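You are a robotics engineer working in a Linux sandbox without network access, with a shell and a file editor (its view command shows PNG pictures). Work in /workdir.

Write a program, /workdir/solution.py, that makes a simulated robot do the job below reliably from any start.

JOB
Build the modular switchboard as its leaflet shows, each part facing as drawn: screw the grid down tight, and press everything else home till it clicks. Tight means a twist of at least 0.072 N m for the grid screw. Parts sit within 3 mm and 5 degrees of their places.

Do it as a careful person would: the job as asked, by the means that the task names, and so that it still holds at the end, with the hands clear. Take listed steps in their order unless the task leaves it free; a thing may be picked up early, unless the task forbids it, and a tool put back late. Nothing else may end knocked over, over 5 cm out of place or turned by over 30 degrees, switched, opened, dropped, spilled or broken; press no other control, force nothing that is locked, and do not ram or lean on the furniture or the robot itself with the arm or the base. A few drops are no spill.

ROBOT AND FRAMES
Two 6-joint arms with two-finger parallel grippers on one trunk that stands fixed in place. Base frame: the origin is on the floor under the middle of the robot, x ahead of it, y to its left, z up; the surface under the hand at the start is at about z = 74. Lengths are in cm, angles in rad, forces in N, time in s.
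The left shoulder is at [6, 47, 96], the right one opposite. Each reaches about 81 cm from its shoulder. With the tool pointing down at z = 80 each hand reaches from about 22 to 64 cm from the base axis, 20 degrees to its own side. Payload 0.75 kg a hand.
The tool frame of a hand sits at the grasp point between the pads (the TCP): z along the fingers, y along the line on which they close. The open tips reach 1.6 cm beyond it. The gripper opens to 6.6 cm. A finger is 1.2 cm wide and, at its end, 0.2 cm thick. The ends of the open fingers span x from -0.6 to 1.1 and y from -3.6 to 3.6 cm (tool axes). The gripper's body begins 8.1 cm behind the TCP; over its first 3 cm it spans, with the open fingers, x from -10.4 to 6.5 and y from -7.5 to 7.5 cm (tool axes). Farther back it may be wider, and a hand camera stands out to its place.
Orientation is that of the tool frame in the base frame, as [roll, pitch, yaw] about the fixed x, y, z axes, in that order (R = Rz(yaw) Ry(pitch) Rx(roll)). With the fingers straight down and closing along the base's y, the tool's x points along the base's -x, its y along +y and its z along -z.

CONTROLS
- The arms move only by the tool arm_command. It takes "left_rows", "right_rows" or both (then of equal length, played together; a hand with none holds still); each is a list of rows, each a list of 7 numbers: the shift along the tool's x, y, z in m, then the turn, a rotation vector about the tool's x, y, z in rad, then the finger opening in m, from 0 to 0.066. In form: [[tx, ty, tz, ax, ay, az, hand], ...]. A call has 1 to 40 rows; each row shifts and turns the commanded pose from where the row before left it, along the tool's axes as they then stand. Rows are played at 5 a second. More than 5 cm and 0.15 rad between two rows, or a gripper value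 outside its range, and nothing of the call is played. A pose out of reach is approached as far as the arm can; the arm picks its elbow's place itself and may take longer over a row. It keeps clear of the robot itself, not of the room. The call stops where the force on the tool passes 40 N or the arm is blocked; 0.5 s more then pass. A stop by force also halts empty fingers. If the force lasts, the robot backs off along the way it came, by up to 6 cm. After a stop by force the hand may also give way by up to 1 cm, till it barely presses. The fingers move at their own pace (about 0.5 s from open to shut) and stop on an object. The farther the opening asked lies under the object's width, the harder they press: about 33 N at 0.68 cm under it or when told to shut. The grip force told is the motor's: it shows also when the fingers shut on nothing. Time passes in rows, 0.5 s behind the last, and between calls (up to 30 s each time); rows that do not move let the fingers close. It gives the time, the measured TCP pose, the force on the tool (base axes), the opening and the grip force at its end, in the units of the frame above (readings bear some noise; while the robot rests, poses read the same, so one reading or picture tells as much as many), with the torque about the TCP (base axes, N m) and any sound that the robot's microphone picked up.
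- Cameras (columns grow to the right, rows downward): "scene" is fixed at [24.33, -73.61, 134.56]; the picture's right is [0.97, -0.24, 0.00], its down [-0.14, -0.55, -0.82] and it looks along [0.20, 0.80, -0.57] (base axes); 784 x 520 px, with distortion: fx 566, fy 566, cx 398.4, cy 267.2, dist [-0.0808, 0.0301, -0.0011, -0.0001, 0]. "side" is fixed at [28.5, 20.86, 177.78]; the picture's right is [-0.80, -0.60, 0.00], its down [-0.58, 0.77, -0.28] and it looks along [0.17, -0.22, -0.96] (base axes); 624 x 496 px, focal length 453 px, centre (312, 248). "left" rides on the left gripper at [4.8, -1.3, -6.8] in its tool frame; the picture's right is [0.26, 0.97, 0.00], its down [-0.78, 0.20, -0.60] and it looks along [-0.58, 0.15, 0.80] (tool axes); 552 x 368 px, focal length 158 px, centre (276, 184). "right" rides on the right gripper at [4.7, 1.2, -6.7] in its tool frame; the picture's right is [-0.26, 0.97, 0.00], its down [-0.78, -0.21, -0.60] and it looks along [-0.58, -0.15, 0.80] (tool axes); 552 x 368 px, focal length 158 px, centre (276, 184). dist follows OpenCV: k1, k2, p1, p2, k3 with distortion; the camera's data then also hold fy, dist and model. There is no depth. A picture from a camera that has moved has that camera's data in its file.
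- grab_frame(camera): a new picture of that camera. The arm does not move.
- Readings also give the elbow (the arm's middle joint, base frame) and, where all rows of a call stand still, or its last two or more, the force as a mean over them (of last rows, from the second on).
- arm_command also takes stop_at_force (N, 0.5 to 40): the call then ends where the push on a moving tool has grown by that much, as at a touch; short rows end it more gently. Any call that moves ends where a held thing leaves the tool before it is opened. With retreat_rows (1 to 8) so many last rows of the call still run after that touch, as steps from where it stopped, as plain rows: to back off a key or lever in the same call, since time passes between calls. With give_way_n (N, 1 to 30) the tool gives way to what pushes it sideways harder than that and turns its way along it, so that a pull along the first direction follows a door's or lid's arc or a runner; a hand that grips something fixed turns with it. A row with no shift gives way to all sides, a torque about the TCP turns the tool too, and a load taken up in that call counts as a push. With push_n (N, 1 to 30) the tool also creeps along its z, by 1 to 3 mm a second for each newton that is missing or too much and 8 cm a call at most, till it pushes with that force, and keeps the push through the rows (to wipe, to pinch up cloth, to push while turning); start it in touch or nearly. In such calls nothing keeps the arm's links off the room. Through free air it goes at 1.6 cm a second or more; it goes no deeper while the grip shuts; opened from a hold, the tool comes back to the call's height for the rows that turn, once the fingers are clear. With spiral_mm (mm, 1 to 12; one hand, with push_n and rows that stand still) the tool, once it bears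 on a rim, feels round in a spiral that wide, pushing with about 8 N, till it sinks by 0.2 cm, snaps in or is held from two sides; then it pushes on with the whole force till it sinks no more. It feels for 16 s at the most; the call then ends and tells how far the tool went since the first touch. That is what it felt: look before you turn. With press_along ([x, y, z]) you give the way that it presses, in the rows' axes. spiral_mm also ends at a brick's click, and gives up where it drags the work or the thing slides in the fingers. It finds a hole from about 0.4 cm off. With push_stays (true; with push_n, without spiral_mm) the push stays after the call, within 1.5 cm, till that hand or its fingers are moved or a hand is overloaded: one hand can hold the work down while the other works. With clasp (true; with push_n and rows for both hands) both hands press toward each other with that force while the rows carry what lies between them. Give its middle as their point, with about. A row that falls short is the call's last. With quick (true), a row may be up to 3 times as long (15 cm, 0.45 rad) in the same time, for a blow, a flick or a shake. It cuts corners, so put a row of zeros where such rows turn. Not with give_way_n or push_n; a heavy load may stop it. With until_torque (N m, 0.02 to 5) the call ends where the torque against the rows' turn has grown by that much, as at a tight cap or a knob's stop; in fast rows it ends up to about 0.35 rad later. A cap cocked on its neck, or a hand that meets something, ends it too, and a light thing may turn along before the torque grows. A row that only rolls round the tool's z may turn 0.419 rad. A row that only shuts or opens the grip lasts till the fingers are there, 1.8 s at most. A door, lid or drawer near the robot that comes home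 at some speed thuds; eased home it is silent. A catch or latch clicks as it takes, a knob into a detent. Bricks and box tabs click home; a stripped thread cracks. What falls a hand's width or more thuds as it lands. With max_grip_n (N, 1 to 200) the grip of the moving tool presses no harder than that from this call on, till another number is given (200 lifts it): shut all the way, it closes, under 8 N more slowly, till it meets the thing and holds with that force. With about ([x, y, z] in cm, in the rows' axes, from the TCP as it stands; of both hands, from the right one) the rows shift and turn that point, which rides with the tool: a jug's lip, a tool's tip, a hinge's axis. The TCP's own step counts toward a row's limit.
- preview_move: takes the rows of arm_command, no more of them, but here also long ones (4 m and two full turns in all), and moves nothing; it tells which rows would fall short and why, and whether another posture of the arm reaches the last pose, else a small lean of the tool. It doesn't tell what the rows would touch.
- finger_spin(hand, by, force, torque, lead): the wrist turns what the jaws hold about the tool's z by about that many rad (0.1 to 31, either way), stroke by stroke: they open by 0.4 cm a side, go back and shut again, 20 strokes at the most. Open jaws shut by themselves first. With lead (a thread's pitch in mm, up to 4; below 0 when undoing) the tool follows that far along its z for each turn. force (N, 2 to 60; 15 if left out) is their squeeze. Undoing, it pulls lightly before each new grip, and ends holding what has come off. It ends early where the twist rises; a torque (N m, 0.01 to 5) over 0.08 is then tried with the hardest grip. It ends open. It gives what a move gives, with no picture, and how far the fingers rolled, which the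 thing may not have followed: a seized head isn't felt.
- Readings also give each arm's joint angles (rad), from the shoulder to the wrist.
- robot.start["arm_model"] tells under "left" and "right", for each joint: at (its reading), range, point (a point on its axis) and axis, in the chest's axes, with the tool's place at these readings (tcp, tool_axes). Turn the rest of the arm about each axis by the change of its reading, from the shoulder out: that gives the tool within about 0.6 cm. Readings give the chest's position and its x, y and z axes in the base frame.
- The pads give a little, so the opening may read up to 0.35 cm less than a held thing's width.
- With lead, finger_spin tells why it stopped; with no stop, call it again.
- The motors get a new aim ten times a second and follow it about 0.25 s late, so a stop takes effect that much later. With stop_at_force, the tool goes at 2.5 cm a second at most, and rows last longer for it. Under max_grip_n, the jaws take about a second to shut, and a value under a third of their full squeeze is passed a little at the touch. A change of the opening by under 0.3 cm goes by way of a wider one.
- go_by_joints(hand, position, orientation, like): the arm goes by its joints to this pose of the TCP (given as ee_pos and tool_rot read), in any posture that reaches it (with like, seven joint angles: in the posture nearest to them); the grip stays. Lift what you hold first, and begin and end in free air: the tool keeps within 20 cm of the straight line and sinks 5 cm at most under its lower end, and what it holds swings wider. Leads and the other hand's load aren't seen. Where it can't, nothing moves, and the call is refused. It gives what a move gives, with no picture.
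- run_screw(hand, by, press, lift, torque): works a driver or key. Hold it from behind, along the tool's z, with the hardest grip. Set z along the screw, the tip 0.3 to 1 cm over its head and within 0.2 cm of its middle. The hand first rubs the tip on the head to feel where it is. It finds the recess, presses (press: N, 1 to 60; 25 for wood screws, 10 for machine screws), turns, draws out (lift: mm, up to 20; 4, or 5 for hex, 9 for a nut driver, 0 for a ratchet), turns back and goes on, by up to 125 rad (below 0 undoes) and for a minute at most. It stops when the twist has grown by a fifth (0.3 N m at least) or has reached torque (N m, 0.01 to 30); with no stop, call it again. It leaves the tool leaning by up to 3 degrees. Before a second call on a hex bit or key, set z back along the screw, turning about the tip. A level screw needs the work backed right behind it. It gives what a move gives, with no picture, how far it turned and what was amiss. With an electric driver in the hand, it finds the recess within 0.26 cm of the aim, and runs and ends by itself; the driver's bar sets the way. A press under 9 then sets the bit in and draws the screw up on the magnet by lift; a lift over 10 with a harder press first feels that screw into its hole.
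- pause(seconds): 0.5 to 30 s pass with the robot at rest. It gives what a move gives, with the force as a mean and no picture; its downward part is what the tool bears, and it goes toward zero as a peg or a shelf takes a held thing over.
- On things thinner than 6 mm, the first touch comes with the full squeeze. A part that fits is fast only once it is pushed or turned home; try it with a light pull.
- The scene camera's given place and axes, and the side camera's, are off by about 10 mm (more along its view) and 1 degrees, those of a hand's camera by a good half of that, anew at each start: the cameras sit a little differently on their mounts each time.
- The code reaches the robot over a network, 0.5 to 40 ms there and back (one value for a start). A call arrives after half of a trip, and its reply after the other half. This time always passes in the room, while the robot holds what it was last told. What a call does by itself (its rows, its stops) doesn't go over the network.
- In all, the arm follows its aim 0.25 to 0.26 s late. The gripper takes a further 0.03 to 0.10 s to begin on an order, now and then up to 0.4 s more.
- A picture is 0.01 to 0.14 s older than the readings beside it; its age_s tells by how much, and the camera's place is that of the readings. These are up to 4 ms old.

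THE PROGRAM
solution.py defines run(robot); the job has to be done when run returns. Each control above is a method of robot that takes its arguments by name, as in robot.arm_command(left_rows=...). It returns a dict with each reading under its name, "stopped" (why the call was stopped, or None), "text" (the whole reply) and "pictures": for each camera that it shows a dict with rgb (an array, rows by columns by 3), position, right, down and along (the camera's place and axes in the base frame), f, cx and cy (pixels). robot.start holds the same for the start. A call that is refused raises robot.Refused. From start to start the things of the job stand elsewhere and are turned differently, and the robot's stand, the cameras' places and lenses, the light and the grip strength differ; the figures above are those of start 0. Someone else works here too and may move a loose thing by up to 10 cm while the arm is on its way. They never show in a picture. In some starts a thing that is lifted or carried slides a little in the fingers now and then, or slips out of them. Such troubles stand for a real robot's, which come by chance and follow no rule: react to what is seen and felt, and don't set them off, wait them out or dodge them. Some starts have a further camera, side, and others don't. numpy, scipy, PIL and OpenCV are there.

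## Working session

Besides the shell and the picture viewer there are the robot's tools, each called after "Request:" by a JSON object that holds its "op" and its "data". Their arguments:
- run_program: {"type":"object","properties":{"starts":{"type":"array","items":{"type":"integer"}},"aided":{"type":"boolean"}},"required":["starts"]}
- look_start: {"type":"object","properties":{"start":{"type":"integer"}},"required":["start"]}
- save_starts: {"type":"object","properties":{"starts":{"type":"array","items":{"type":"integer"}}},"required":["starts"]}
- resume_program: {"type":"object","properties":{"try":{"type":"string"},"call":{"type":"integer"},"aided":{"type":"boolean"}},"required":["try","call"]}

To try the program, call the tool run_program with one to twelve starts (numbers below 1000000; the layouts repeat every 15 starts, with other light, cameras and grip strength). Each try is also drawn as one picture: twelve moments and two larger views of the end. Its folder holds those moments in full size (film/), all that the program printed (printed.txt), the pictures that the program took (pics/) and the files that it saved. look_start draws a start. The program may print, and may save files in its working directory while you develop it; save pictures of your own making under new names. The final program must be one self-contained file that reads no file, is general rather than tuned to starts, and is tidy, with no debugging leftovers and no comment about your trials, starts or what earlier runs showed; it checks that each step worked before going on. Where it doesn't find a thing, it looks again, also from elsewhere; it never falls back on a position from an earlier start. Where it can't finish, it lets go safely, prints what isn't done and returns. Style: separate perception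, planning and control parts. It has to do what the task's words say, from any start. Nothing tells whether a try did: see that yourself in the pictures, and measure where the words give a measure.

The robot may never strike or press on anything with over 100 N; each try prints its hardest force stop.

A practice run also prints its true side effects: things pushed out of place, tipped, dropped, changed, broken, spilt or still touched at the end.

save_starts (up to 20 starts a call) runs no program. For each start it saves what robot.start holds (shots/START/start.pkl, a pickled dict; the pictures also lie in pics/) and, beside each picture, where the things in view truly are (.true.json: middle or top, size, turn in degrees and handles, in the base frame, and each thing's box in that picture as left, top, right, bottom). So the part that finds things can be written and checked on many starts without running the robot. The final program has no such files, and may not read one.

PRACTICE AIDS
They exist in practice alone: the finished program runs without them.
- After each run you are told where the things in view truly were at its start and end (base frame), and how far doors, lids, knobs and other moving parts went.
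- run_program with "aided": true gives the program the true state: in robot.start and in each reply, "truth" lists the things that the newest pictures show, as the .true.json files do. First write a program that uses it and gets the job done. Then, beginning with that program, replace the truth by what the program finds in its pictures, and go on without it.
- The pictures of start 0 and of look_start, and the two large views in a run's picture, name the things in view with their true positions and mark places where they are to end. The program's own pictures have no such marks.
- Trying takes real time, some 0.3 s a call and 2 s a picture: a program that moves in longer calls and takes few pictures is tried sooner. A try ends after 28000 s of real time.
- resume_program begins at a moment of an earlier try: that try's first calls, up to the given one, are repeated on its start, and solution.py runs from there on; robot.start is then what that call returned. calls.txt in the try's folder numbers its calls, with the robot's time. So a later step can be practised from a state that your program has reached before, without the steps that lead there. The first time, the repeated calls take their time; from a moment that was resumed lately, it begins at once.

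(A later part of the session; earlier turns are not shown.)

```bash
cd /workdir && cat src/c_perception.py
```

```text
# ======================================================================================
# Perception
# ======================================================================================


class Picture:
    """One picture of a hand camera, with the arm's state and the camera's pose in the work frame."""

    def __init__(self, shot, joints, opening, mount, camera):
        self.rgb = cv2.GaussianBlur(np.asarray(shot["rgb"], np.float32), (0, 0), 0.7)
        self.focal = shot["f"]
        self.middle = np.array([shot["cx"], shot["cy"]]) - 0.5
        self.size = np.array(self.rgb.shape[1::-1])
        self.joints, self.opening, self.mount, self.camera = joints, opening, mount, camera
        fingers = np.zeros(self.rgb.shape[:2], np.uint8)
        for corners in self.project(apply(self.tool, finger_corners(opening))):
            for piece in np.concatenate([corners[:-1], corners[1:]], 1):
                cv2.fillConvexPoly(fingers, cv2.convexHull(np.round(piece).astype(np.int32)), 1)
        self.fingers = cv2.dilate(fingers, np.ones((9, 9), np.uint8)) > 0

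    @property
    def eye(self):
        return self.camera[:3, 3]

    @property
    def tool(self):
        return self.camera @ inverse(self.mount)

    def project(self, points):
        local = (points - self.eye) @ self.camera[:3, :3]
        return local[..., :2] / np.maximum(local[..., 2:], 0.02) * self.focal + self.middle

    def shows(self, points):
        """Whether the points lie in the picture, and off the fingers or between them."""
        pixels, tool = self.project(points), self.tool
        inside = np.clip(pixels, 4, self.size - 5)
        between = (abs((points - tool[:3, 3]) @ tool[:3, :3]) < [4, self.opening / 2 + 0.25, 3]).all(-1)
        return (inside == pixels).all(-1) & (between | ~self.fingers[inside[..., 1].astype(int), inside[..., 0].astype(int)])

    def colours(self, pixels):
        flat = pixels.reshape(-1, 2).astype(np.float32)
        padded = np.resize(flat, (len(flat) // 1024 + 1, 1024, 2))
        values = cv2.remap(self.rgb, padded, None, cv2.INTER_LINEAR, borderMode=cv2.BORDER_REPLICATE)
        return values.reshape(-1, 3)[:len(flat)].reshape(pixels.shape[:-1] + (3,))

    def tones(self, points):
        """Logarithms of the colours at the points: lightness, red over blue, green over both."""
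        return np.log(self.colours(self.project(points)) + 8) @ np.array([[1 / 3] * 3, [1, 0, -1], [-0.5, 1, -0.5]]).T

    def mat_tone(self):
        points = lattice(np.arange(MAT_X[0] + 0.7, MAT_X[1]), np.arange(MAT_Y[0] + 0.5, MAT_Y[1]), [0])
        points = points[self.shows(points)]
        points = points[~self.blocked(points, [Thing(BOX)], 0.3)]
        tones = self.tones(points[np.argsort(length(points - self.eye))])
        tones = tones[tones[:, 1] < -0.15][:300]
        return np.median(tones, 0) if len(tones) > 10 else np.array([4.4, -0.35, 0.01])

    def blocked(self, points, things, margin=-0.03):
        hidden = np.zeros(len(points), bool)
        rays = unit(points - self.eye)
        for thing in things:
            near = ~hidden & (length(np.cross(rays, thing.pose[:3, 3] - self.eye)) < thing.shape.radius + 0.5)
            if near.any():
                hidden[near] = thing.hides(self.eye, points[near], margin)
        return hidden


@dataclass
class Fit:
    pose: np.ndarray
    information: np.ndarray
    sought: int
    found: int

    @property
    def share(self):
        return self.found / max(self.sought, 1)


def edge_points(picture, thing, others, spacing=6.0):
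    """Points along the edges of the thing that the picture should show, and the edges' normals in it."""
    edges = apply(thing.pose, thing.shape.outline(apply(inverse(thing.pose), picture.eye)))
    along = edges[:, 1] - edges[:, 0]
    sight = edges.mean(1) - picture.eye
    counts = np.minimum(length(np.cross(along, sight)) / length(sight) ** 2 * picture.focal / spacing + 0.85, 60)
    index = np.repeat(np.arange(len(edges)), counts.astype(int))
    fractions = (np.arange(len(index)) - np.searchsorted(index, index) + 0.8) / (counts.astype(int)[index] + 0.6)
    points = edges[index, 0] + fractions[:, None] * along[index]
    pixels = picture.project(points)
    tangents = unit(picture.project(points + 1e-3 * along[index]) - pixels)
    keep = picture.shows(points) & (length(points - picture.eye) < 55)
    keep[keep] = ~picture.blocked(points[keep], [thing, *others])
    return points[keep], tangents[keep, ::-1] * [-1, 1]


def nearest_edges(picture, pixels, normals, reach):
    """Where the colour changes most within reach of the pixels, along the normals, and by how much."""
    steps = np.arange(-reach - 1.5, reach + 1.6, 0.5)
    sideways = np.array([-2, -0.7, 0.7, 2])[:, None, None, None] * (normals[:, ::-1] * [-1, 1])[:, None]
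    profile = picture.colours(pixels[:, None] + steps[:, None] * normals[:, None] + sideways).mean(0)
    change = length(profile[:, 2:] - profile[:, :-2])
    before, at, after, steps = change[:, :-2], change[:, 1:-1], change[:, 2:], steps[2:-2]
    score = ((at >= before) & (at > after)) * np.sqrt(at) * np.exp(-0.5 * (steps / (0.6 * reach)) ** 2)
    best = np.arange(len(pixels)), score.argmax(1)
    bend = np.minimum(before[best] - 2 * at[best] + after[best], -1e-6)
    offsets = steps[best[1]] + np.clip(0.25 * (before[best] - after[best]) / bend, -0.5, 0.5)
    return pixels + offsets[:, None] * normals, at[best] * (score[best] > 0)


def fit_edges(sights, pose, covariance, reaches, others=()):
    """Moves a pose, within its covariance, till the edges of the things that ride on it match the pictures.

    Each sight is a picture with these things, placed relative to the pose; the others may hide them.
    """
    guess, stiffness = pose, np.linalg.inv(covariance)
    for reach in reaches:
        local, planes, depths, strengths = [], [], [], []
        for picture, things in sights:
            placed = [Thing(thing.shape, pose @ thing.pose) for thing in things]
            for thing in placed:
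                points, normals = edge_points(picture, thing, [t for t in (*placed, *others) if t is not thing])
                pixels, strength = nearest_edges(picture, picture.project(points), normals, reach)
                view = inverse(picture.camera)[:3]
                planes.append(np.c_[normals * picture.focal, ((picture.middle - pixels) * normals).sum(1)] @ view)
                depths.append(np.tile(view[2], (len(points), 1)))
                local.append(apply(inverse(pose), points))
                strengths.append(strength)
        local, planes, depths, strengths = map(np.concatenate, (local, planes, depths, strengths))
        for scale in np.maximum(reach * 0.5 ** np.arange(5), 0.2 * reach + 0.2):
            points = apply(pose, local)
            depth = np.maximum((points * depths[:, :3]).sum(1) + depths[:, 3], 0.1)
            misses = ((points * planes[:, :3]).sum(1) + planes[:, 3]) / depth
            slopes = np.c_[planes[:, :3], np.cross(points - pose[:3, 3], planes[:, :3])] / depth[:, None]
            weights = np.minimum(strengths / 8, 1) ** 2 / (1 + (misses / scale) ** 2) ** 2 / max(1, scale) ** 2
            information = slopes.T @ (slopes * weights[:, None])
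            pull = slopes.T @ (weights * misses) + stiffness @ difference(pose, guess)
            pose = nudged(pose, -np.linalg.solve(information + stiffness, pull))
    return Fit(pose, information, len(misses), int(((abs(misses) < 1) & (strengths > 3)).sum()))


class Calibration:
    """Where one arm's tool and camera truly are, learnt from pictures of its fingers and of the bench."""

    OFFSETS, SAG, ORIGIN, MOUNT = slice(0, 6), slice(6, 12), slice(12, 15), slice(15, 21)
    PRIOR = np.array([0.04, 0.02, 0.02, 0.05, 0.05, 0.05] + [0.01] * 6 + [30, 30, 0.5] + [0.7] * 3 + [0.012] * 3)
    SCATTER = spread(0.05, 0.05, 0.05, 0.003, 0.003, 0.003)

    def __init__(self, linkage, given_mount):
        self.linkage, self.given_mount = linkage, given_mount
        self.guess = np.zeros(len(self.PRIOR))
        self.guess[self.ORIGIN] = 45, 0, MAT_HEIGHT
        self.values, self.covariance = self.guess.copy(), spread(*self.PRIOR)
        self.stiffness = np.linalg.inv(self.covariance)
        self.views = []

    @property
    def mount(self):
        return nudged(self.given_mount, self.values[self.MOUNT])

    @property
    def base(self):
        """The robot's base frame in the work frame."""
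        return shift(*-self.values[self.ORIGIN])

    def error(self, q):
        return self.values[self.OFFSETS] + self.values[self.SAG] * self.linkage.weight_levers(q)

    def tool(self, q):
        return self.base @ self.linkage.pose(q + self.error(q))

    def joints(self, tools):
        """What the motors read when the tool is at these poses of the work frame."""
        true = self.linkage.joints(inverse(self.base) @ tools)
        return true - self.error(true - self.error(true))

    def camera(self, q):
        """The camera's pose, and its step for a unit change of each calibration value."""
        tool, motion = self.linkage.motion(q + self.error(q))
        camera = tool @ self.mount
        motion = lever(camera[:3, 3] - tool[:3, 3]) @ motion
        return self.base @ camera, np.hstack([motion, motion * self.linkage.weight_levers(q), -np.eye(6, 3),
                                              np.kron(np.eye(2), tool[:3, :3])])

    def learn_mount(self, mount, information):
        known = np.linalg.inv(np.linalg.inv(information + np.eye(6)) + spread(*[0.015] * 3, *[0.002] * 3))
        block_of = self.MOUNT, self.MOUNT
        self.stiffness[block_of] = np.diag(self.PRIOR[self.MOUNT] ** -2) + known
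        self.values[self.MOUNT] = self.guess[self.MOUNT] = difference(mount, self.given_mount)
        self.covariance = np.linalg.inv(self.stiffness)

    def learn_view(self, q, camera, information):
        self.views.append((q, camera, np.linalg.inv(np.linalg.inv(information + 1e-3 * np.eye(6)) + self.SCATTER)))
        if len(self.views) > 60:
            del self.views[20]
        for _ in range(4 if len(self.views) < 12 else 1):
            stiffness, pull = self.stiffness.copy(), self.stiffness @ (self.guess - self.values)
            for joints, seen, weight in self.views:
                expected, slopes = self.camera(joints)
                miss = difference(seen, expected)
                if len(self.views) > 8:
                    weight = weight / np.sqrt(1 + miss @ weight @ miss / 12)
                stiffness += slopes.T @ weight @ slopes
                pull += slopes.T @ weight @ miss
            self.covariance = np.linalg.inv(stiffness)
            self.values = self.values + self.covariance @ pull

    def doubt(self, q):
        """The covariance of the camera's pose."""
        slopes = self.camera(q)[1]
        return slopes @ self.covariance @ slopes.T + 2 * self.SCATTER


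def locate(pictures, thing, covariance, reaches, others=()):
    """Fits the pose of one thing to the pictures."""
    return fit_edges([(picture, [Thing(thing.shape)]) for picture in pictures], thing.pose, covariance, reaches, others)


def locate_camera(sights, covariance, reaches, others=()):
    """Fits the pose of the camera, the same in all the sights, to things whose places are known."""
    camera = sights[0][0].camera
    riding = [(picture, [Thing(t.shape, inverse(camera) @ t.pose) for t in things]) for picture, things in sights]
    fit = fit_edges(riding, camera, covariance, reaches, others)
    return replace(fit, pose=camera @ inverse(fit.pose) @ camera)


def place_camera(picture, covariance, things, others, load):
    """Fits the camera to near things, whose edges may lie close together or behind the load in the hand."""
    expected, best = picture.camera, None
    for x, y in ((0, 0), (0.25, 0), (-0.25, 0), (0, 0.25), (0, -0.25)):
        picture.camera = shift(x, y) @ expected
        for reaches, margin in (((6, 4, 3), 0.2), ((2, 2), 0.1)):
            held = [Thing(load.shape.grown(margin), picture.tool @ load.pose)] if load else []
            fit = locate_camera([(picture, things)], covariance, reaches, others + held)
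            picture.camera = fit.pose
        if best is None or fit.share > best.share + 0.03:
            best = fit
        if best.share > 0.92:
            break
    return best


def find_mount(pictures):
    """The camera's pose in the tool frame, from pictures of the dark fingers before a light wall."""
    given = pictures[0].mount
    offsets = lattice(*[np.linspace(-1.8, 1.8, 25)] * 3)
    contrast, sights = 0, []
    for picture in pictures:
        picture.camera = given
        picture.fingers[:] = False
        fingers = Thing(Shape(finger_edges(picture.opening, picture.eye)))
        points, normals = edge_points(picture, fingers, [], 12)
        cores = np.c_[0.3 + 0 * points[:, 0], np.sign(points[:, 1]) * (picture.opening / 2 + 0.55), 0 * points[:, 0]]
        normals *= np.sign(((picture.project(points) - picture.project(cores)) * normals).sum(1))[:, None]
        pixels = picture.project(points - offsets[:, None])
        for distance in (-5, -2, 2, 5):
            light = np.minimum(picture.colours(pixels + distance * normals).mean(-1), 130)
            contrast = contrast + np.sign(distance) * light.sum(1)
        sights.append((picture, [fingers]))
    for picture in pictures:
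        picture.camera = shift(*offsets[np.argmax(contrast)]) @ given
    return locate_camera(sights, spread(*Calibration.PRIOR[Calibration.MOUNT]), (8, 4, 2))


def find_box(picture):
    """The camera's pose in the work frame, from a picture whose camera is roughly placed over the mat."""
    cell = 0.5
    axis = np.arange(-50, 50, cell)
    points = lattice(axis, axis, [BOX_TOP - 1]).reshape(len(axis), len(axis), 3)
    rgb = picture.colours(picture.project(points)) + 10
    wood = np.clip((rgb[..., 0] - rgb[..., 2]) / (rgb[..., 0] + rgb[..., 2]) - 0.1, -0.25, 0.25) * picture.shows(points)
    near = np.arange(-18, 18.1, cell)
    candidates = []
    for yaw in np.arange(-16, 17, 4) * DEG:
        gap = (abs(apply(turn(-yaw * Z), lattice(near, near, [0]))[:, :2]) - [BOX_X, BOX_Y]).max(1)
        pattern = ((gap < 0.3) * 1.0 - 1.3 * ((gap > 0.3) & (gap < 4))).reshape(len(near), len(near))
        match = cv2.filter2D(wood, -1, pattern, borderType=cv2.BORDER_CONSTANT)
        x, y, _ = points.reshape(-1, 3)[match.argmax()]
        candidates.append((match.max(), turn(-yaw * Z) @ shift(-x, -y) @ picture.camera))
    fits = []
    for _, camera in sorted(candidates, key=lambda candidate: -candidate[0])[:4]:
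        about_box = lever(camera[:3, 3] - BOX_TOP * Z)
        covariance = about_box @ spread(2, 2, 2, 0.07, 0.07, 0.07) @ about_box.T
        for scale in (0.95, 1.0, 1.05):
            picture.camera = shift(*camera[:3, 3] * (scale - 1)) @ camera
            picture.camera = locate_camera([(picture, [Thing(BOX)])], covariance, (8, 5, 3)).pose
            fits.append(locate_camera([(picture, [Thing(BOX), Thing(BENCH)])], covariance, (6, 3, 2)))
< truncated lines 288-304 >
...ow, 0.1)
        squares = ((errors / tolerance) ** 2).sum(1)
        misses, weights = misses + weight * squares / (squares + 4), weights + weight
    counts = np.minimum(weights, 0.5 * weights.max()) * (1 - 0.7 * upright[:, 0])
    return float(counts @ (misses / (weights + 1e-9)) / counts.sum()) if counts.any() else 1.0


def rocker_evidence(pictures, part, others):
    """The log odds that a rocker's raised end, whose walls lie in shade, is where its pose has it."""
    evidence = 0.0
    for picture in pictures:
        side = np.sign(apply(inverse(part.pose), picture.eye)[1])
        xs = np.r_[np.linspace(1.0, 1.75, 6), -np.linspace(1.0, 1.75, 6)]
        wall, top = (apply(part.pose, lattice(xs, [side * y], [z])) for y, z in ((0.9, 3.65), (0.45, 3.77)))
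        foot, head, along = picture.project(apply(part.pose, [(1.4, 0, 3.5), (1.4, 0, 3.8), (0, 0, 3.5)]))
        width = abs(np.linalg.det([head - foot, unit(along - foot)]))
        if width > 0.7 and picture.shows(wall).all() and not picture.blocked(wall, others, 0.1).any():
            shade = (picture.tones(top) - picture.tones(wall))[:, 0] @ np.sign(xs) / 6
            evidence += np.clip(50 * (width - 0.4) * shade, -12, 12)
    return evidence


def arrow_evidence(pictures, part, others):
    """The log odds that the grid's yellow arrow points the way that its pose has it."""
    evidence = 0.0
    points = apply(part.pose, lattice([-0.42, 0.42], [-0.42, 0.42], [0.5]))
    for picture in pictures:
        if picture.shows(points).all() and not picture.blocked(points, others).any():
            evidence += np.clip(15 * picture.tones(points)[:, 1] @ [1, 1, -1, -1], -12, 12)
    return evidence


FACING_SIGNS = {ROCKER: rocker_evidence, GRID: arrow_evidence}
CELL = 0.125
SURE, LIKELY = 0.7, 0.45  # the marks from which on a part counts as seen: anywhere, and where it was before


def edge_field(pictures, low, high, height, things):
    """How edges run on a level plane where the pictures agree: complex numbers at twice their normals' angle."""
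    rows, columns = np.ceil(np.subtract(high, low) / CELL / 4).astype(int)
    coarse = lattice(low[0] + CELL * (4 * np.arange(rows) + 1.5), low[1] + CELL * (4 * np.arange(columns) + 1.5), [height])
    plane = np.array([[0, CELL, low[0]], [CELL, 0, low[1]], [0, 0, height], [0, 0, 1]])
    size = 4 * columns, 4 * rows
    total, weights = np.zeros(size[::-1], np.complex64), 0.02
    for picture in pictures:
        distance = length(coarse - picture.eye)
        weight = picture.shows(coarse) * (distance < 36) * (picture.eye[2] - height) / distance * (15 / distance) ** 2
        weight[weight > 0] *= ~picture.blocked(coarse[weight > 0], things)
        if weight.max() > 0:
            lens = np.array([[picture.focal, 0, picture.middle[0]], [0, picture.focal, picture.middle[1]], Z])
            flat = cv2.warpPerspective(picture.rgb, lens @ inverse(picture.camera)[:3] @ plane, size,
                                       flags=cv2.WARP_INVERSE_MAP | cv2.INTER_LINEAR, borderMode=cv2.BORDER_REPLICATE)
            slopes = cv2.Scharr(flat, -1, 0, 1, scale=1 / 32) + 1j * cv2.Scharr(flat, -1, 1, 0, scale=1 / 32)
            squares = np.einsum("ijk,ijk->ij", slopes, slopes)
            weight = cv2.resize(np.maximum(weight, 0).reshape(rows, columns).astype(np.float32), size)
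            total += squares * (weight / (abs(squares) + 60))
            weights += weight
    return total / weights


def top_outline(shape, pose):
    """The main edges of a shape as seen from above: their height, and points and directions as complex numbers."""
    eye = apply(inverse(pose), 6 * shape.radius * Z)
    points, ways = [], []
    for start, end in shape.outline(eye):
        way = pose[:3, :3] @ (end - start)
        count = int(length(way[:2]) / 0.05)
        points += [start + (i + 0.5) / count * (end - start) for i in range(count)]
        ways += [unit(way[:2])] * count
    shown = ~shape.hides(eye, np.array(points))
    points, ways = apply(pose, points)[shown], np.array(ways)[shown]
    height = np.percentile(points[:, 2], 55, method="nearest")
    level = abs(points[:, 2] - height) < 0.3
    return round(height, 2), points[level, :2] @ [1, 1j], ways[level] @ [1, 1j]


def outline_matches(field, points, ways, sector, count):
    """The places (from the field's corner) and the yaws within the sector at which an outline lies best."""
    radius = abs(points).max()
    stride = 4 if radius > 8 else 1
    cell = stride * CELL
    field = field.reshape(len(field) // stride, stride, -1, stride).mean((1, 3))
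    half = int(radius / cell) + 3
    yaws = np.linspace(0, sector, int(sector * radius / (2.5 * cell)) + 1, endpoint=False)
    best, best_yaw = np.full(field.shape, -1.0, np.float32), np.zeros(field.shape)
    for yaw in yaws:
        spots, pattern = points * np.exp(1j * yaw) / cell, np.zeros((2 * half + 1,) * 2, np.complex64)
        np.add.at(pattern, tuple(np.round([spots.real, spots.imag]).astype(int) + half), -ways ** 2 * np.exp(2j * yaw))
        match = sum(cv2.filter2D(np.ascontiguousarray(of(field)), -1, np.ascontiguousarray(of(pattern)),
                                 borderType=cv2.BORDER_CONSTANT) for of in (np.real, np.imag)) / len(points)
        best, best_yaw = np.maximum(best, match), np.where(match > best, yaw, best_yaw)
    peaks = np.argwhere((best == cv2.dilate(best, np.ones((13, 13)))) & (best > 0.2 / stride ** 0.5))
    peaks = peaks[np.argsort(-best[tuple(peaks.T)])[:count]]
    return [(peak * cell + (cell - CELL) / 2, best_yaw[tuple(peak)]) for peak in peaks]


def resting_poses(kind, tipped):
    """The ways in which a part lies on a level plane, with the turn after which each looks the same from above."""
    if not tipped:
        return [(shift(), 2 * np.pi / kind.outlines)]
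    poses = []
    for rotation, repeats in ((np.pi * X, kind.outlines), (np.pi / 2 * X, 1), (np.pi / 2 * Y, 1))[:2 + (kind.outlines == 2)]:
        corners = apply(turn(rotation), kind.shape.edges.reshape(-1, 3))
        middle = (corners.min(0) + corners.max(0)) / 2
        poses.append((shift(-middle[0], -middle[1], -corners[:, 2].min()) @ turn(rotation), 2 * np.pi / repeats))
    return poses


def nearest_pictures(pictures, thing, count):
    points = apply(thing.pose, thing.shape.surface())
    worth = np.array([p.shows(points).mean() / length(p.eye - points.mean(0)) ** 2 for p in pictures])
    return [pictures[i] for i in np.argsort(-worth)[:count] if worth[i] > max(0.25 * worth.max(), 3e-4)]


def examine(pictures, kind, pose, others, habit=0.0):
    """Fits a part of this kind near the pose and turns it the right way round. Gives it with a mark of about 1.

    The habit is by how much another way round must look better than the given one.
    """
    pictures = nearest_pictures(pictures, Thing(kind.shape, pose), 6)
    turns = kind.turns(kind.outlines)[:kind.outlines // kind.symmetry]
    if min(colour_miss(pictures, Part(kind, pose @ t), others) for t in turns) > 0.66:
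        return 0.0, None
    tilt = 0.01 if tilt_of(pose) < 0.05 else 0.1
    scale = pictures[0].focal / length(pictures[0].eye - pose[:3, 3])
    reaches = [reach for reach in (9, 6, 4) if reach < scale * (0.3 + 0.04 * kind.shape.radius)] + [3, 2]
    covariance = spread(0.3, 0.3, 0.03 + 2 * tilt, tilt, tilt, 0.1)
    pose = locate(pictures, Thing(kind.shape, pose), covariance, reaches, others).pose
    unhidden = sum(len(edge_points(picture, Thing(kind.shape, pose), [])[0]) for picture in pictures)
    marked = []
    for t in turns:
        fit = locate(pictures, Thing(kind.shape, pose @ t), covariance / 4, [2], others)
        part = Part(kind, fit.pose)
        part.evidence = FACING_SIGNS[kind](pictures, part, others) if kind in FACING_SIGNS else 0.0
        marked.append((fit.found / max(fit.sought + 3, 0.75 * unhidden) + 0.25 - colour_miss(pictures, part, others), part))
    return max(marked, key=lambda entry: entry[0] + 0.1 * entry[1].evidence + habit * (entry is marked[0]))


def recognise(pictures, part, others):
    """Looks for a known part within a few millimetres of its pose. Gives a mark, and the part as it is seen."""
    best = 0.0, None
    for x, y in ((0, 0), (0, 0.5), (0, -0.5), (0.5, 0), (-0.5, 0)):
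        mark, seen = examine(pictures, part.kind, shift(x, y) @ part.pose, others, habit=0.1)
        if mark > best[0] + 0.04:
            best = mark, seen
        if best[0] > 0.95:
            break
    return best


def overlap(part, others):
    core = apply(part.pose, (part.shape.surface() + part.shape.surface().mean(0)) / 2)
    return any(other.distance(core).min() < 0 or part.distance(apply(other.pose, other.shape.centres)).min() < 0
               for other in others)


def can_rest(part, things):
    """Whether something bears the part, and nothing else takes up its room."""
    footprint = apply(part.pose, part.shape.surface())
    footprint[:, 2] = footprint[:, 2].min()
    return min(thing.distance(footprint).min() for thing in things) < 0.3 and not overlap(part, things)


def find_parts(pictures, kinds, areas, things, tipped=False):
    """Finds parts of these kinds, each at most as often as it is listed, that rest on the areas (low, high, z)."""
    found, fields = [], {}
    for _, group in itertools.groupby(sorted(kinds, key=lambda k: -k.shape.radius), lambda k: k.shape.radius > 2.5):
        wanted, marked, known = list(group), [], [*things, *found]
        for kind, area in itertools.product(dict.fromkeys(wanted), range(len(areas))):
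            low, high, z = np.subtract(areas[area][0], 4), np.add(areas[area][1], 4), areas[area][2]
            for rest, sector in resting_poses(kind, tipped):
                height, points, ways = top_outline(kind.shape, rest)
                if (area, height) not in fields:
                    fields[area, height] = edge_field(pictures, low, high, z + height, known)
                count = int(np.clip(np.prod(high - low) / 60, 4, 14))
                for place, yaw in outline_matches(fields[area, height], points, ways, sector, count):
                    pose = shift(*low + place, z) @ turn(yaw * Z) @ rest
                    if (place > 3).all() and (place < high - low - 3).all():
                        marked.append(examine(pictures, kind, pose, known))
        for mark, part in sorted(marked, key=lambda entry: -entry[0]):
            if mark > 0.4: part.mark = mark  #dbg
            if mark > SURE and part.kind in wanted and can_rest(part, [*things, *found]):
                wanted.remove(part.kind)
                found.append(part)
    return found


def locate_held(picture, shape, holds):
    """Fits the pose, in the tool's frame, of the part between the fingers.

    It is near one of the given holds, unless it has slid or swung. Gives the fit and the hold to expect from now on.
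    """
    tool = picture.tool
    axes = np.kron(np.eye(2), tool[:3, :3]) @ lever(holds[0][:3, 3] - PAD)
    swing = min(0.2, 1.0 / shape.radius)

    def fitted(hold, play, reaches):
        covariance = axes @ spread(play, 0.04, play, 0.02, 0.4 * play, 0.02) @ axes.T
        fit = locate([picture], Thing(shape, tool @ hold), covariance, reaches)
        return replace(fit, pose=inverse(tool) @ fit.pose)

    reaches = (6, 4, 3, 2) if shape.radius > 3 else (3, 2)
    still, hold = max(((fitted(hold, 0.08, reaches), hold) for hold in holds), key=lambda pair: pair[0].share)
    best, to_beat = still, still.share + 0.04 + 6 / max(still.sought, 1)
    for x, z, pitch in sorted(lattice([0, -0.5, 0.5], [0, 0.4], np.arange(-2, 3)), key=length):
        if to_beat > (0.9 if x or z or pitch else 1):
            break
        fit = fitted(shift(*PAD + [x, 0, z]) @ turn(pitch * swing * Y) @ shift(*-PAD) @ hold, 0.2, (7, 4, 3, 2))
        if fit.share > to_beat and fit.found > best.found:
            best, to_beat = fit, fit.share + 0.05
    return best, (hold if best is still and shape.radius < 3 else best.pose)


def trace_blade(picture, background, pose, reach):
    """Where the screwdriver's blade shows against an earlier picture without it, within reach of its given pose.

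    Gives its tip and a point on its shaft, both on the plane through the given axis that faces the camera.
    """
    cell, axis = 0.03, pose[:3, 2]
    across = unit(np.cross(axis, picture.eye - pose[:3, 3]))
    lateral, axial = np.arange(-reach - 1, reach + 1, cell), np.arange(-reach - 1, 8, cell)
    points = pose[:3, 3] + axial[:, None, None] * axis + lateral[:, None] * across
    behind = picture.eye + unit(points - picture.eye) * length(pose[:3, 3] - picture.eye)
    shown = picture.shows(points) & background.shows(behind)
    change = np.log((picture.colours(picture.project(points)) + 15) / (background.colours(background.project(behind)) + 15))
    change = np.clip(length(change - np.median(change[shown], 0)) - 0.1, 0, 1.2) * shown
    ridge = cv2.filter2D(np.minimum(change, 0.4), -1, np.repeat([[-1, 0, 1, 1, 0, -1]], [7, 3, 7, 8, 3, 7], 1) / 14)
    rows, columns = np.flatnonzero(axial > 0.5)[::3], np.flatnonzero(abs(lateral) < reach)
    slopes = np.linspace(-0.1, 0.1, 21)
    lines = columns[:, None] + np.round(slopes[:, None, None] * axial / cell).astype(int)
    scores = ridge[rows, lines[..., rows]].mean(-1)
    line = lines[np.unravel_index(scores.argmax(), scores.shape)]
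    band = np.take_along_axis(change, np.clip(line[:, None] + np.arange(-20, 21), 0, len(lateral) - 1), 1)
    heights, widths = np.meshgrid(np.arange(-25, 26) * cell, abs(np.arange(-15, 16)) * cell, indexing="ij")
    point = np.float32(widths < np.minimum(0.25, 0.07 + 0.5 * heights)) * (heights > 0)
    match = cv2.matchTemplate(np.float32(band), point, cv2.TM_CCOEFF_NORMED)[axial[25:-25] < reach]
    row, column = np.add(np.unravel_index(match.argmax(), match.shape), (25, -5))
    trace_blade.seen = change, match.max(), scores.max(), row, line  #dbg
    if match.max() < 0.6:
        return None
    return points[row, line[row] + column], points[-1, line[-1]]


def locate_driver(sights, pose, covariance, reach):
    """The screwdriver's pose from pictures with their backgrounds; None unless each of them shows its blade."""
    stiffness, pull = np.linalg.inv(covariance), np.zeros(6)
    for picture, background in sights:
        seen = trace_blade(picture, background, pose, reach)
        if seen is None:
            return None
        for point, height in zip(seen, (0, 8)):
            ray, offset = point - picture.eye, height * pose[:3, 2]
            across = unit(np.cross(pose[:3, 2], ray))
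            for normal in (across / 0.06,) if height else (across / 0.02, unit(np.cross(across, ray)) / 0.04):
                slope = normal @ lever(offset)[:3]
                stiffness += np.outer(slope, slope)
                pull += slope * (normal @ (point - pose[:3, 3] - offset))
    return nudged(pose, np.linalg.solve(stiffness, pull))
```

```bash
cd /workdir && sed -n 286,306p src/c_perception.py; cat src/d_planning.py src/e_control.py
```

```text
            picture.camera = locate_camera([(picture, [Thing(BOX)])], covariance, (8, 5, 3)).pose
            fits.append(locate_camera([(picture, [Thing(BOX), Thing(BENCH)])], covariance, (6, 3, 2)))
    return max(fits, key=lambda fit: fit.found)


def colour_miss(pictures, part, others):
    """How badly the colours of the part's patches match the pictures, from 0 to 1."""
    spots = np.array(part.kind.patches)
    points, normals = apply(part.pose, spots[:, :3]), spots[:, 3:6] @ part.pose[:3, :3].T
    upright = 1 - np.maximum(normals[:, 2:], 0)
    expected, tolerance = spots[:, 6:9] - upright * [0.9, 0, 0], spots[:, 9:] + upright * [0.3, 0.1, 0.02]
    misses, weights = np.zeros(len(spots)), np.zeros(len(spots))
    for picture in pictures:
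        sight = picture.eye - points
        weight = picture.shows(points) * np.maximum((unit(sight) * normals).sum(1) - 0.3, 0) * (20 / length(sight)) ** 3
        weight *= ~picture.blocked(points + 0.05 * normals, [part, *others])
        errors = picture.tones(points) - picture.mat_tone - expected
        hand_shadow = np.interp(length(sight).mean(), [9, 18], [0.9, 0.1])
        errors[:, 0] -= np.clip(weight @ errors[:, 0] / (weight.sum() + 1e-9), -hand_shadow, 0.1)
        squares = ((errors / tolerance) ** 2).sum(1)
        misses, weights = misses + weight * squares / (squares + 4), weights + weight
# ======================================================================================
# Planning
# ======================================================================================

LEANS = lattice(*[np.linspace(-40, 40, 9) * DEG] * 2, [0])
ATTITUDES = np.array([turn(lean) @ turn(roll * Z) @ FINGERS_DOWN for lean in LEANS[length(LEANS) < 43 * DEG]
                      for roll in np.arange(-180, 180, 20) * DEG])
FINGER_GAP, SEAT_GAP = 0.9, 0.25  # how much wider than a part the fingers open: on the bench, and in the box
SKEWS = np.arange(-45, 46, 15) * DEG  # closing fingers turn a part that lies this much askew to them
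RELAY_COST, SKEW_COST = 5, 12
STROKE = 5.2  # how far the wrist turns a screw in one go


class Failure(Exception):
    """A step did not work."""


def strain(arm, tools):
    """How hard it is for the arm to work finely at these tool poses; infinite where it cannot get there."""
    linkage, q = arm.linkage, arm.calibration.joints(tools)
    spare = (np.minimum(q - linkage.low, linkage.high - q) / [0.1, 0.04, 0.1, 0.1, 0.06, 0.15]).min(-1)
    bend = np.minimum(q[..., 2], (q + arm.calibration.error(q))[..., 2]) - linkage.crank
    stretch = 1 / np.sin(np.maximum(bend, 0.1) / 2)
    cost = 0.5 * np.maximum(stretch - 2, 0) ** 2 + np.maximum(2 - spare, 0) ** 2
    return np.where((spare > 1) & (bend > 0.3) & (linkage.posture * q[..., 4] > 0.3) & (abs(q[..., 3]) < 1.6), cost, np.inf)


def clearance(body, tools, things):
    """For each tool pose, the least room between the body (points with their margins) and the things."""
    points, margins = body
    if tools[..., 0, 0].size * len(points) > 40_000:
        return np.concatenate([clearance(body, half, things) for half in np.array_split(tools, 2)])
    placed = points @ np.swapaxes(tools[..., :3, :3], -1, -2) + tools[..., None, :3, 3]
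    room = np.full(placed.shape[:-1], 5.0)
    for thing in things:
        local = apply(inverse(thing.pose), placed)
        near = ((local > thing.shape.low - 4) & (local < thing.shape.high + 4)).all(-1)
        room[near] = np.minimum(room[near], thing.shape.distance(local[near]))
    return (room - margins).min(-1)


def within_reach(arm, tool, pivot=np.zeros(3)):
    """The tool pose, leant towards the shoulder about a point of its frame as far as it takes for the arm to reach it."""
    shoulder = apply(arm.calibration.base, arm.linkage.shoulder)
    for _ in range(45):
        if length(tool[:3, 3] - tool[:3, 2] * arm.linkage.hand - shoulder) < arm.linkage.span - 1.2:
            break
        lean = DEG * unit(np.cross(shoulder - tool[:3, 3], tool[:3, 2]))
        tool = nudged(tool @ shift(*pivot), np.r_[0, 0, 0, lean]) @ shift(*-pivot)
    return tool


def sweep(arm, start, goal, pace=1.0):
    """Tool poses, a row apart, along a straight line; the last joint turns evenly, within its range."""
    rolls = arm.calibration.joints(np.array([start, goal]))[:, 5]
    swing = unit(np.cross(start[:3, 2], goal[:3, 2])) * np.arccos(np.clip(start[:3, 2] @ goal[:3, 2], -1, 1))
    way = goal[:3, 3] - start[:3, 3]
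    count = int(max(length(way) / 3.5, (np.ptp(rolls) + length(swing) + length(way[:2]) / 50) / 0.13) / pace) + 1
    poses = []
    for fraction in np.arange(1, count) / count:
        pose = within_reach(arm, nudged(start, fraction * np.r_[way, swing]))
        roll = rolls[0] + fraction * (rolls[1] - rolls[0]) - arm.calibration.joints(pose)[5]
        poses.append(pose @ turn(arm.linkage.sense * roll * Z))
    return poses + [goal]


def route(arm, goal, things):
    """The lowest free way to the goal: straight up, across, and straight down."""
    start, body = arm.tool, arm.body()
    tips = [pose[2, 3] for pose in (start, goal)]
    best, best_room = None, 0.3
    for retreat, rise in itertools.product((0, 5, 10), (0, 1.5, 3, 4.5, 6, 8, 10, 13, 16)):
        ends = [within_reach(arm, shift(z=max(min(tips) + rise - pose[2, 3], 0)) @ pose) for pose in (start, goal)]
        stops = [ends[0], *(within_reach(arm, shift(-retreat) @ end) for end in ends if retreat), ends[1]]
        across = [pose for a, b in itertools.pairwise(stops) for pose in sweep(arm, a, b)]
        if np.isinf(strain(arm, np.array(across))).any():
            continue
        room = clearance(body, np.array([ends[0], *across]), things).min()
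        if room > best_room + 0.1:
            best, best_room = sweep(arm, start, ends[0], 0.6) + across + sweep(arm, ends[1], goal, 0.5), room
        if room > 1.8:
            break
    if best is None:
        raise Failure("there is no free way for the arm")
    return best


def viewpoints(arm, target, distance, things):
    """Free tool poses from which the hand camera has the target in the open part of its picture."""
    eye = arm.calibration.mount[:3, 3]
    tools = ATTITUDES.copy()
    tools[:, :3, 3] = target - tools[:, :3, :3] @ (eye + distance * unit(Z - 0.2 * unit(eye * [1, 1, 0])))
    tools = tools[strain(arm, tools) < 2]
    return tools[clearance(arm.body(), tools, things) > 2]


def search_pattern(near):
    """Points to look at, each with the camera's distance: three rounds over the bench, outwards from a point."""
    views = []
    for distance, offset in ((17, 0), (14, 4), (21, -3)):
        targets = lattice(np.array([-10, 2, 13]) + offset / 2, np.arange(-36, 37, 9) + offset, [2])
        targets[:, 2] += 3 * (abs(targets[:, :2]) < [BOX_X, BOX_Y]).all(1)
        views += [(target, distance) for target in targets[np.argsort(length(targets[:, :2] - near[:2]))]]
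    return views


def grasps(kind):
    """Tool poses in the part's frame that hold it, and the part's width between the pads."""
    tools, widths = [], []
    for (point, heading, width), half, pitch in itertools.product(kind.grips, (0, np.pi), range(-180, 180, 6)):
        tools.append(shift(*point) @ turn((heading + half + np.pi / 2) * Z) @ turn(pitch * DEG * Y)
                     @ FINGERS_DOWN @ shift(*-PAD))
        widths.append(width)
    return np.array(tools), np.array(widths)


def posture_cost(arm, tools):
    tilt = np.arccos(np.clip(-tools[..., 2, 2], -1, 1))
    camera_high = np.maximum(tools[..., 2, 0], 0)
    cost = strain(arm, tools) + (tilt / (30 * DEG)) ** 2 + (tools[..., 2, 1] / 0.15) ** 2 + 2 * camera_high
    return np.where((tilt < 56 * DEG) & (abs(tools[..., 2, 1]) < 0.4), cost, np.inf)


def crowding_cost(arm, tools, opening, things):
    """The cost of the hand's nearness to things while it comes straight down to the tool poses."""
    body = hand_points(min(opening, WIDEST), arm.calibration.mount)
    room = np.min([clearance(body, shift(z=rise) @ tools, things) for rise in (0, 1, 2.5, 4.5)], 0)
    return np.where(room > -0.1, (np.maximum(0.5 - room, 0) / 0.3) ** 2, np.inf)


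def grasp_costs(arm, tools, openings, things):
    """What it costs to have the hand at each of the tool poses, with the fingers that far open."""
    costs = posture_cost(arm, tools)
    for opening in set(openings):
        chosen = (costs < 30) & (openings == opening)
        costs[chosen] += crowding_cost(arm, tools[chosen], opening, things)
    return np.where((costs < 30) & (openings < WIDEST), costs, np.inf)


def askew(tools, widths, skew):
    """The grasps turned about the upright through their pads, and the openings that they then need."""
    pads = tools[:, :3, :3] @ PAD + tools[:, :3, 3]
    turned = turn(skew * Z) @ tools
    turned[:, :3, 3] += pads - apply(turn(skew * Z), pads)
    return turned, (widths + 2.3 * abs(np.sin(skew))) / np.cos(skew) + FINGER_GAP


@dataclass
class Carry:
    """One way to take a part and to put it somewhere else."""
    cost: float = np.inf
    arm: object = None
    take: np.ndarray = None  # the tool in the part's frame as the fingers close
    opening: float = 0.0
    held: np.ndarray = None  # the part in the tool's frame once they have closed
    width: float = 0.0
    goal: np.ndarray = None
    final: bool = True  # whether the goal is the part's seat, and not a place to change the grasp
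    then: object = None  # the carry that is to follow

    def ends(self, pose):
        """The tool's poses wherever it takes or leaves a part that starts from this pose."""
        return [pose @ self.take, self.goal @ inverse(self.held), *(self.then.ends(self.goal) if self.then else ())]


def cheapest(carries):
    return min(carries, key=lambda carry: carry.cost, default=Carry())


def plan_direct(arms, kind, pose, goals, things, gap=FINGER_GAP, skews=(0,)):
    """The best way to move a part to one of the goals in a single grasp, which opens by the gap there."""
    tools, widths = grasps(kind)
    carries = []
    for arm, skew in itertools.product(arms, skews):
        takes, openings = askew(pose @ tools, widths, skew)
        costs = grasp_costs(arm, takes, openings, things) + SKEW_COST * abs(skew)
        usable = np.flatnonzero(np.isfinite(costs))
        for goal in goals if len(usable) else ():
            total = costs[usable] + 1.5 * grasp_costs(arm, goal @ tools[usable], widths[usable] + gap, things)
            i = usable[total.argmin()]
            carries.append(Carry(total.min(), arm, inverse(pose) @ takes[i], openings[i], inverse(tools[i]), widths[i], goal))
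    return cheapest(carries)


def free_places(kind, rests, things):
    """Poses on the mat, in these ways of resting, where the part has room all round; for a plate, the empty racks."""
    if kind.plate:
        places = np.array([shift(*place) @ t for place in RACK_PLACES for t in kind.turns(2)])
        return places[clearance((kind.shape.surface() * 0.9, 0), shift(z=0.3) @ places, things) > 0.1]
    spots = [shift(*spot) for spot in lattice(np.arange(-10.6, 18, 1.5), np.arange(-38, 38, 1.5), [0])]
    yaws = kind.turns(1 if kind.symmetry == ROUND and len(rests) == 1 else 12)
    places = (np.array(spots)[:, None] @ np.array([yaw @ rest for yaw in yaws for rest in rests])).reshape(-1, 4, 4)
    corners = kind.shape.corners() @ np.swapaxes(places[:, :3, :3], 1, 2) + places[:, None, :3, 3]
    places = places[((corners[..., 0] > MAT_X[0]) & (abs(corners[..., 1]) < MAT_Y[1])).all(1)]
    others = [thing for thing in things if thing.shape is not BENCH]
    for points, rise in ((kind.shape.corners(), 0), (kind.shape.surface(), 0), (kind.shape.surface(), 1.5)):
        places = places[clearance((points, 0), shift(z=rise) @ places, others) > 1.0]
    return places


def plan_relay(arms, part, places, things, goals=(), skews=(0,)):
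    """A carry to one of the places; where goals are given, to one from which a second carry leads to them."""
    tools, widths = grasps(part.kind)

    def ease(ends):
        costs = np.full(len(places), np.inf)
        for arm in arms:
            there = np.min([grasp_costs(arm, *end, things) for end in ends], 0)
            usable = np.argsort(there)[:min(np.isfinite(there).sum(), 80)]
            here = posture_cost(arm, places[:, None] @ tools[usable])
            costs = np.minimum(costs, (there[usable] + here).min(1, initial=np.inf))
        return costs

    rough = ease([askew(part.pose @ tools, widths, skew) for skew in skews])
    if goals:
        rough += ease([(goal @ tools, widths + SEAT_GAP) for goal in goals])
    best, tried = Carry(), 0
    while rough.min(initial=np.inf) < best.cost - 1 and tried < (10 if best.arm else 60):
        place, tried = places[rough.argmin()], tried + 1
        rough += 1.5 * (length(places[:, :3, 3] - place[:3, 3]) < 2) * (places[:, :3, 0] @ place[:3, 0] > 0.8)
        first = plan_direct(arms, part.kind, part.pose, [place], things, skews=skews)
        if goals:
            first.then = plan_direct(arms, part.kind, place, goals, things, SEAT_GAP)
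            first.cost += first.then.cost
        best = cheapest([best, first])
    return replace(best, cost=best.cost + RELAY_COST, final=False)


def plan_towards(arms, parts, seat_pose, things):
    """Of these like parts the one that is the easiest to bring to the seat, and its next carry."""
    kind = parts[0].kind
    goals = [seat_pose @ t for t in kind.turns(kind.symmetry)]

    def direct(part, around):
        return plan_direct(arms, kind, part.pose, goals, around, SEAT_GAP)

    def relay(part, around):
        return plan_relay(arms, part, free_places(kind, [shift()], around), around, goals)

    def fetch(part, around):
        """Brings nearer what no hand can take squarely, and lays on its side what lies upside down."""
        sides = [rest @ t for rest, _ in resting_poses(kind, True)[1:] for t in kind.turns(2)]
        if tilt_of(part.pose) > 2:
            return plan_relay(arms, part, free_places(kind, sides, around), around)
        if tilt_of(part.pose) > 1 or np.isinf(plan_direct(arms, kind, part.pose, [part.pose], around).cost):
            return plan_relay(arms, part, free_places(kind, [shift()], around), around, skews=SKEWS)
        return Carry()

    best = parts[0], Carry()
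    for (good_enough, way), part in itertools.product(((0, direct), (RELAY_COST + 4, relay), (99, fetch)), parts):
        if best[1].cost > good_enough:
            carry = way(part, [thing for thing in things if thing is not part])
            best = min(best, (part, carry), key=lambda plan: plan[1].cost)
    return best


def plan_carry(arms, parts, seat_pose, things, loose):
    """The next part to take, and its carry: one of these like parts, or a loose one that is in the hand's way."""
    part, carry = plan_towards(arms, parts, seat_pose, things)
    if np.isfinite(carry.cost):
        return part, carry
    movable = [other for other in loose if other not in parts and not other.kind.plate]
    part, carry = plan_towards(arms, parts, seat_pose, [thing for thing in things if thing not in movable])
    if np.isfinite(carry.cost):
        ends = np.array(carry.ends(part.pose))
        hand = hand_points(carry.opening, carry.arm.calibration.mount)
        kept_free = [Thing(Shape(solids=block(9, 5, -12, 2, -2)), end) for end in ends]
        rooms = {other: min(clearance(hand, ends, [other]).min(), clearance((part.shape.surface(), 0.5), carry.goal, [other]))
                 for other in movable}
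        for other in sorted((other for other in movable if rooms[other] < 0.5), key=rooms.get):
            around = [thing for thing in things if thing is not other]
            aside = plan_relay(arms, other, free_places(other.kind, [shift()], around + kept_free), around)
            if np.isfinite(aside.cost):
                return other, aside
    raise Failure(f"no hand can take the {part.kind.name} where it lies")


def plan_set_down(arm, things):
    """A free place near the hand where it can stand or lay down what it holds."""
    kind = arm.load.kind
    lying = [rest @ t for rest, _ in resting_poses(kind, True) for t in kind.turns(kind.outlines)]
    for rests in ([shift()], lying):
        places = free_places(kind, rests, things)
        tools = places @ inverse(arm.load.pose)
        costs = posture_cost(arm, tools) + 0.05 * length(tools[:, :3, 3] - arm.tool[:3, 3])
        near = np.argsort(costs)[:200]
        costs = costs[near] + crowding_cost(arm, tools[near], arm.width + FINGER_GAP, things)
        if np.isfinite(costs).any():
            return places[near[costs.argmin()]]
    raise Failure(f"there is no place to put the {kind.name} down")


def plan_press(arms, part, point, things):
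    """The arm, the opening and the tool's pose with which the fingertips touch the part on both sides of the point."""
    tools, widths = grasps(part.kind)
    tools, openings = part.pose @ tools, 0.5 * widths
    lowest = FINGERTIP - np.clip(5 * tools[:, 2, :1], -0.48, 0.48) * X
    tools[:, :3, 3] = point - (tools[:, :3, :3] @ lowest[..., None])[..., 0]
    costs = np.array([grasp_costs(arm, shift(z=0.2) @ tools, openings, things) for arm in arms])
    if np.isinf(costs.min()):
        raise Failure(f"no hand can press on the {part.kind.name}")
    arm, best = np.unravel_index(costs.argmin(), costs.shape)
    return arms[arm], openings[best], tools[best]


def plan_turning(arms, point):
    """The arm that can best spin its upright tool over the point, and the tool's pose at the start of a stroke."""
    options = []
    for arm in arms:
        tool = within_reach(arm, shift(*point) @ FINGERS_DOWN @ shift(z=-FINGERTIP[2]))
        tool = shift(*point - apply(tool, FINGERTIP * Z)) @ tool
        tool = tool @ turn(-arm.linkage.sense * arm.calibration.joints(tool)[5] * Z)
        options.append((strain(arm, tool), arm, tool @ turn(-STROKE / 2 * Z)))
    cost, arm, tool = min(options, key=lambda option: option[0])
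    if np.isinf(cost):
        raise Failure("no hand can stand upright over the screw")
    return arm, tool
# ======================================================================================
# Control
# ======================================================================================


def camera_pose(shot):
    pose = shift(*shot["position"])
    pose[:3, :3] = Rotation.from_matrix(np.array([shot["right"], shot["down"], shot["along"]]).T).as_matrix()
    return pose


class Arm:
    """Moves one arm in the work frame, and makes up for the sag and the friction of its soft joints."""

    SAG = np.array([0, -11.2, -7.6, -7, -2.4, 0]) / 1000
    FRICTION = np.array([2, 4.5, 4, 3.3, 3.4, 3.2]) / 1000
    LOAD_FRICTION = np.array([0, 5.7, 4, 0, 2, 0]) / 1000

    def __init__(self, robot, side, sounds):
        self.robot, self.side, self.sounds = robot, side, sounds
        self.linkage = Linkage(robot.start, side)
        self.read(robot.start)
        mount = inverse(self.linkage.pose(self.q)) @ camera_pose(robot.start["pictures"][side])
        self.calibration = Calibration(self.linkage, mount)
        self.aim = self.q  # what the motors were last told; None where the robot has changed that by itself
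        self.trim = np.zeros(6)
        self.opening = WIDEST
        self.load = None  # what the hand holds, placed in the tool's frame
        self.holds = []  # the poses in which to expect it there

    def read(self, reply):
        pose = shift(*reply[self.side + "_ee_pos"])
        pose[:3, :3] = Rotation.from_euler("xyz", reply[self.side + "_tool_rot"]).as_matrix()
        self.linkage.posture = -1 if reply[self.side + "_joint angles"][5] < 0 else 1
        self.q = self.linkage.joints(pose)
        self.width = reply[self.side + "_width"]
        self.twist = -pose[:3, 2] @ reply[self.side + "_ft_torque"]
        self.stopped = reply.get("stopped")
        self.sounds.update((reply.get("heard") or "").replace(",", " ").split())
        self.reply, self.force = reply, np.array(reply[self.side + "_contact_force"])  #dbg
        if reply.get("heard") or self.stopped or 'out of reach' in reply['text']: report(self, '  !')  #dbg

    @property
    def tool(self):
        return self.calibration.tool(self.q)

    @property
    def rest(self):
        """A pose on the arm's own side, out of the other arm's way."""
        return self.calibration.base @ shift(*self.linkage.shoulder + [29, 0, 10]) @ FINGERS_DOWN

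    def body(self):
        """Points on the hand and on what it holds, with their margins."""
        points, margins = hand_points(max(self.width, self.opening), self.calibration.mount)
        if self.load:
            held = apply(self.load.pose, self.load.shape.surface())
            points, margins = np.r_[points, held], np.r_[margins, np.zeros(len(held))]
        return points, margins

    def aims(self, joints):
        """The aims that draw the joints through these angles; the first one only takes up the slack."""
        at, aims = self.q, []
        for q in joints:
            levers = self.linkage.weight_levers(q)
            pull = np.clip((q - at) / 0.001, -1, 1)
            lead = self.trim + self.SAG * levers + pull * (self.FRICTION + self.LOAD_FRICTION * abs(levers))
            aims += [q + lead] if aims else [at + lead, q + lead]
            at = np.where(abs(pull) < 1, at, q)
        return aims

    def play(self, steps, **options):
        """Sends rows for these steps in the tool's axes."""
        rows = [[*np.round(np.divide(step, [100, 100, 100, 1, 1, 1]), 7).tolist(), self.opening / 100] for step in steps]
        for first in range(0, len(rows), 40):
            try:
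                self.read(self.robot.arm_command(**{self.side + "_rows": rows[first:first + 40]}, **options))
            except self.robot.Refused as refusal:
                self.aim = None
                raise Failure("the robot refused a move") from refusal
            if self.stopped or "push_n" in options:
                self.aim = None
                return

    def follow(self, tools):
        """Runs through the tool poses, one in each row."""
        self.follow_joints(self.calibration.joints(np.array(tools)))

    def follow_joints(self, joints):
        if self.aim is None:
            self.settle(self.tool, learn=False)
        aims, steps = self.aims(joints), []
        for before, after in itertools.pairwise(map(self.linkage.pose, [self.aim, *aims])):
            step = difference(inverse(before) @ after, shift())
            count = int(max(length(step[:3]) / 4.9, length(step[3:]) / 0.149)) + 1
            steps += [np.r_[apply(turn(-step[3:] * i / count), step[:3]), step[3:]] / count for i in range(count)]
        self.aim = aims[-1]
        self.play(steps)
        if self.stopped:
            raise Failure("the arm was stopped on its way")

    def settle(self, goal, learn=True):
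        """Goes the last millimetres to a pose, by an aim that does not build on earlier ones."""
        aim = self.aims([self.calibration.joints(goal)])[-1]
        pose = self.linkage.pose(aim)
        try:
            self.read(self.robot.go_by_joints(hand=self.side, position=pose[:3, 3].tolist(),
                                              orientation=Rotation.from_matrix(pose[:3, :3]).as_euler("xyz").tolist(),
                                              like=np.insert(aim, 2, 0).tolist()))
            self.aim = self.q if self.stopped else aim
        except self.robot.Refused:
            self.aim = self.q if self.aim is None else self.aim
            self.follow([goal])
        if learn and length(goal[:3, 3] - self.tool[:3, 3]) < 0.4:
            self.trim = np.clip(self.trim + 0.15 * (self.calibration.joints(goal) - self.q), -0.008, 0.008)

    def go(self, goal, pace=1.0):
        self.follow(sweep(self, self.tool, goal, pace))

    def travel(self, goal, things):
        self.follow(route(self, goal, things))
        self.settle(goal)

    def bend_wrist(self, angle):
        """Turns the wrist's middle joint alone, to this angle."""
        turns = np.linspace(0, angle - self.q[4], int(abs(angle - self.q[4]) / 0.1) + 2)[1:]
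        self.follow_joints(self.q + np.outer(turns, np.eye(6)[4]))

    def grip(self, opening, rows=3, **options):
        self.opening = float(np.clip(opening, 0, WIDEST))
        self.play(np.zeros((rows, 6)), **options)

    def push(self, force, rows, **options):
        """Presses straight down."""
        self.play(np.zeros((rows, 6)), push_n=force, press_along=(-self.tool[2, :3]).tolist(), **options)

    def roll(self, angle, rate=0.4, **options):
        """Turns the last joint alone."""
        if self.aim is None:
            self.settle(self.tool, learn=False)
        count = int(abs(angle) / rate) + 1
        self.aim = self.aim + self.linkage.sense * angle * np.eye(6)[5]
        self.play([np.eye(6)[5] * angle / count] * count, **options)

    def picture(self):
        shot = self.robot.grab_frame(camera=self.side)["pictures"][self.side]
        return Picture(shot, self.q, self.width, self.calibration.mount, self.calibration.camera(self.q)[0])
```

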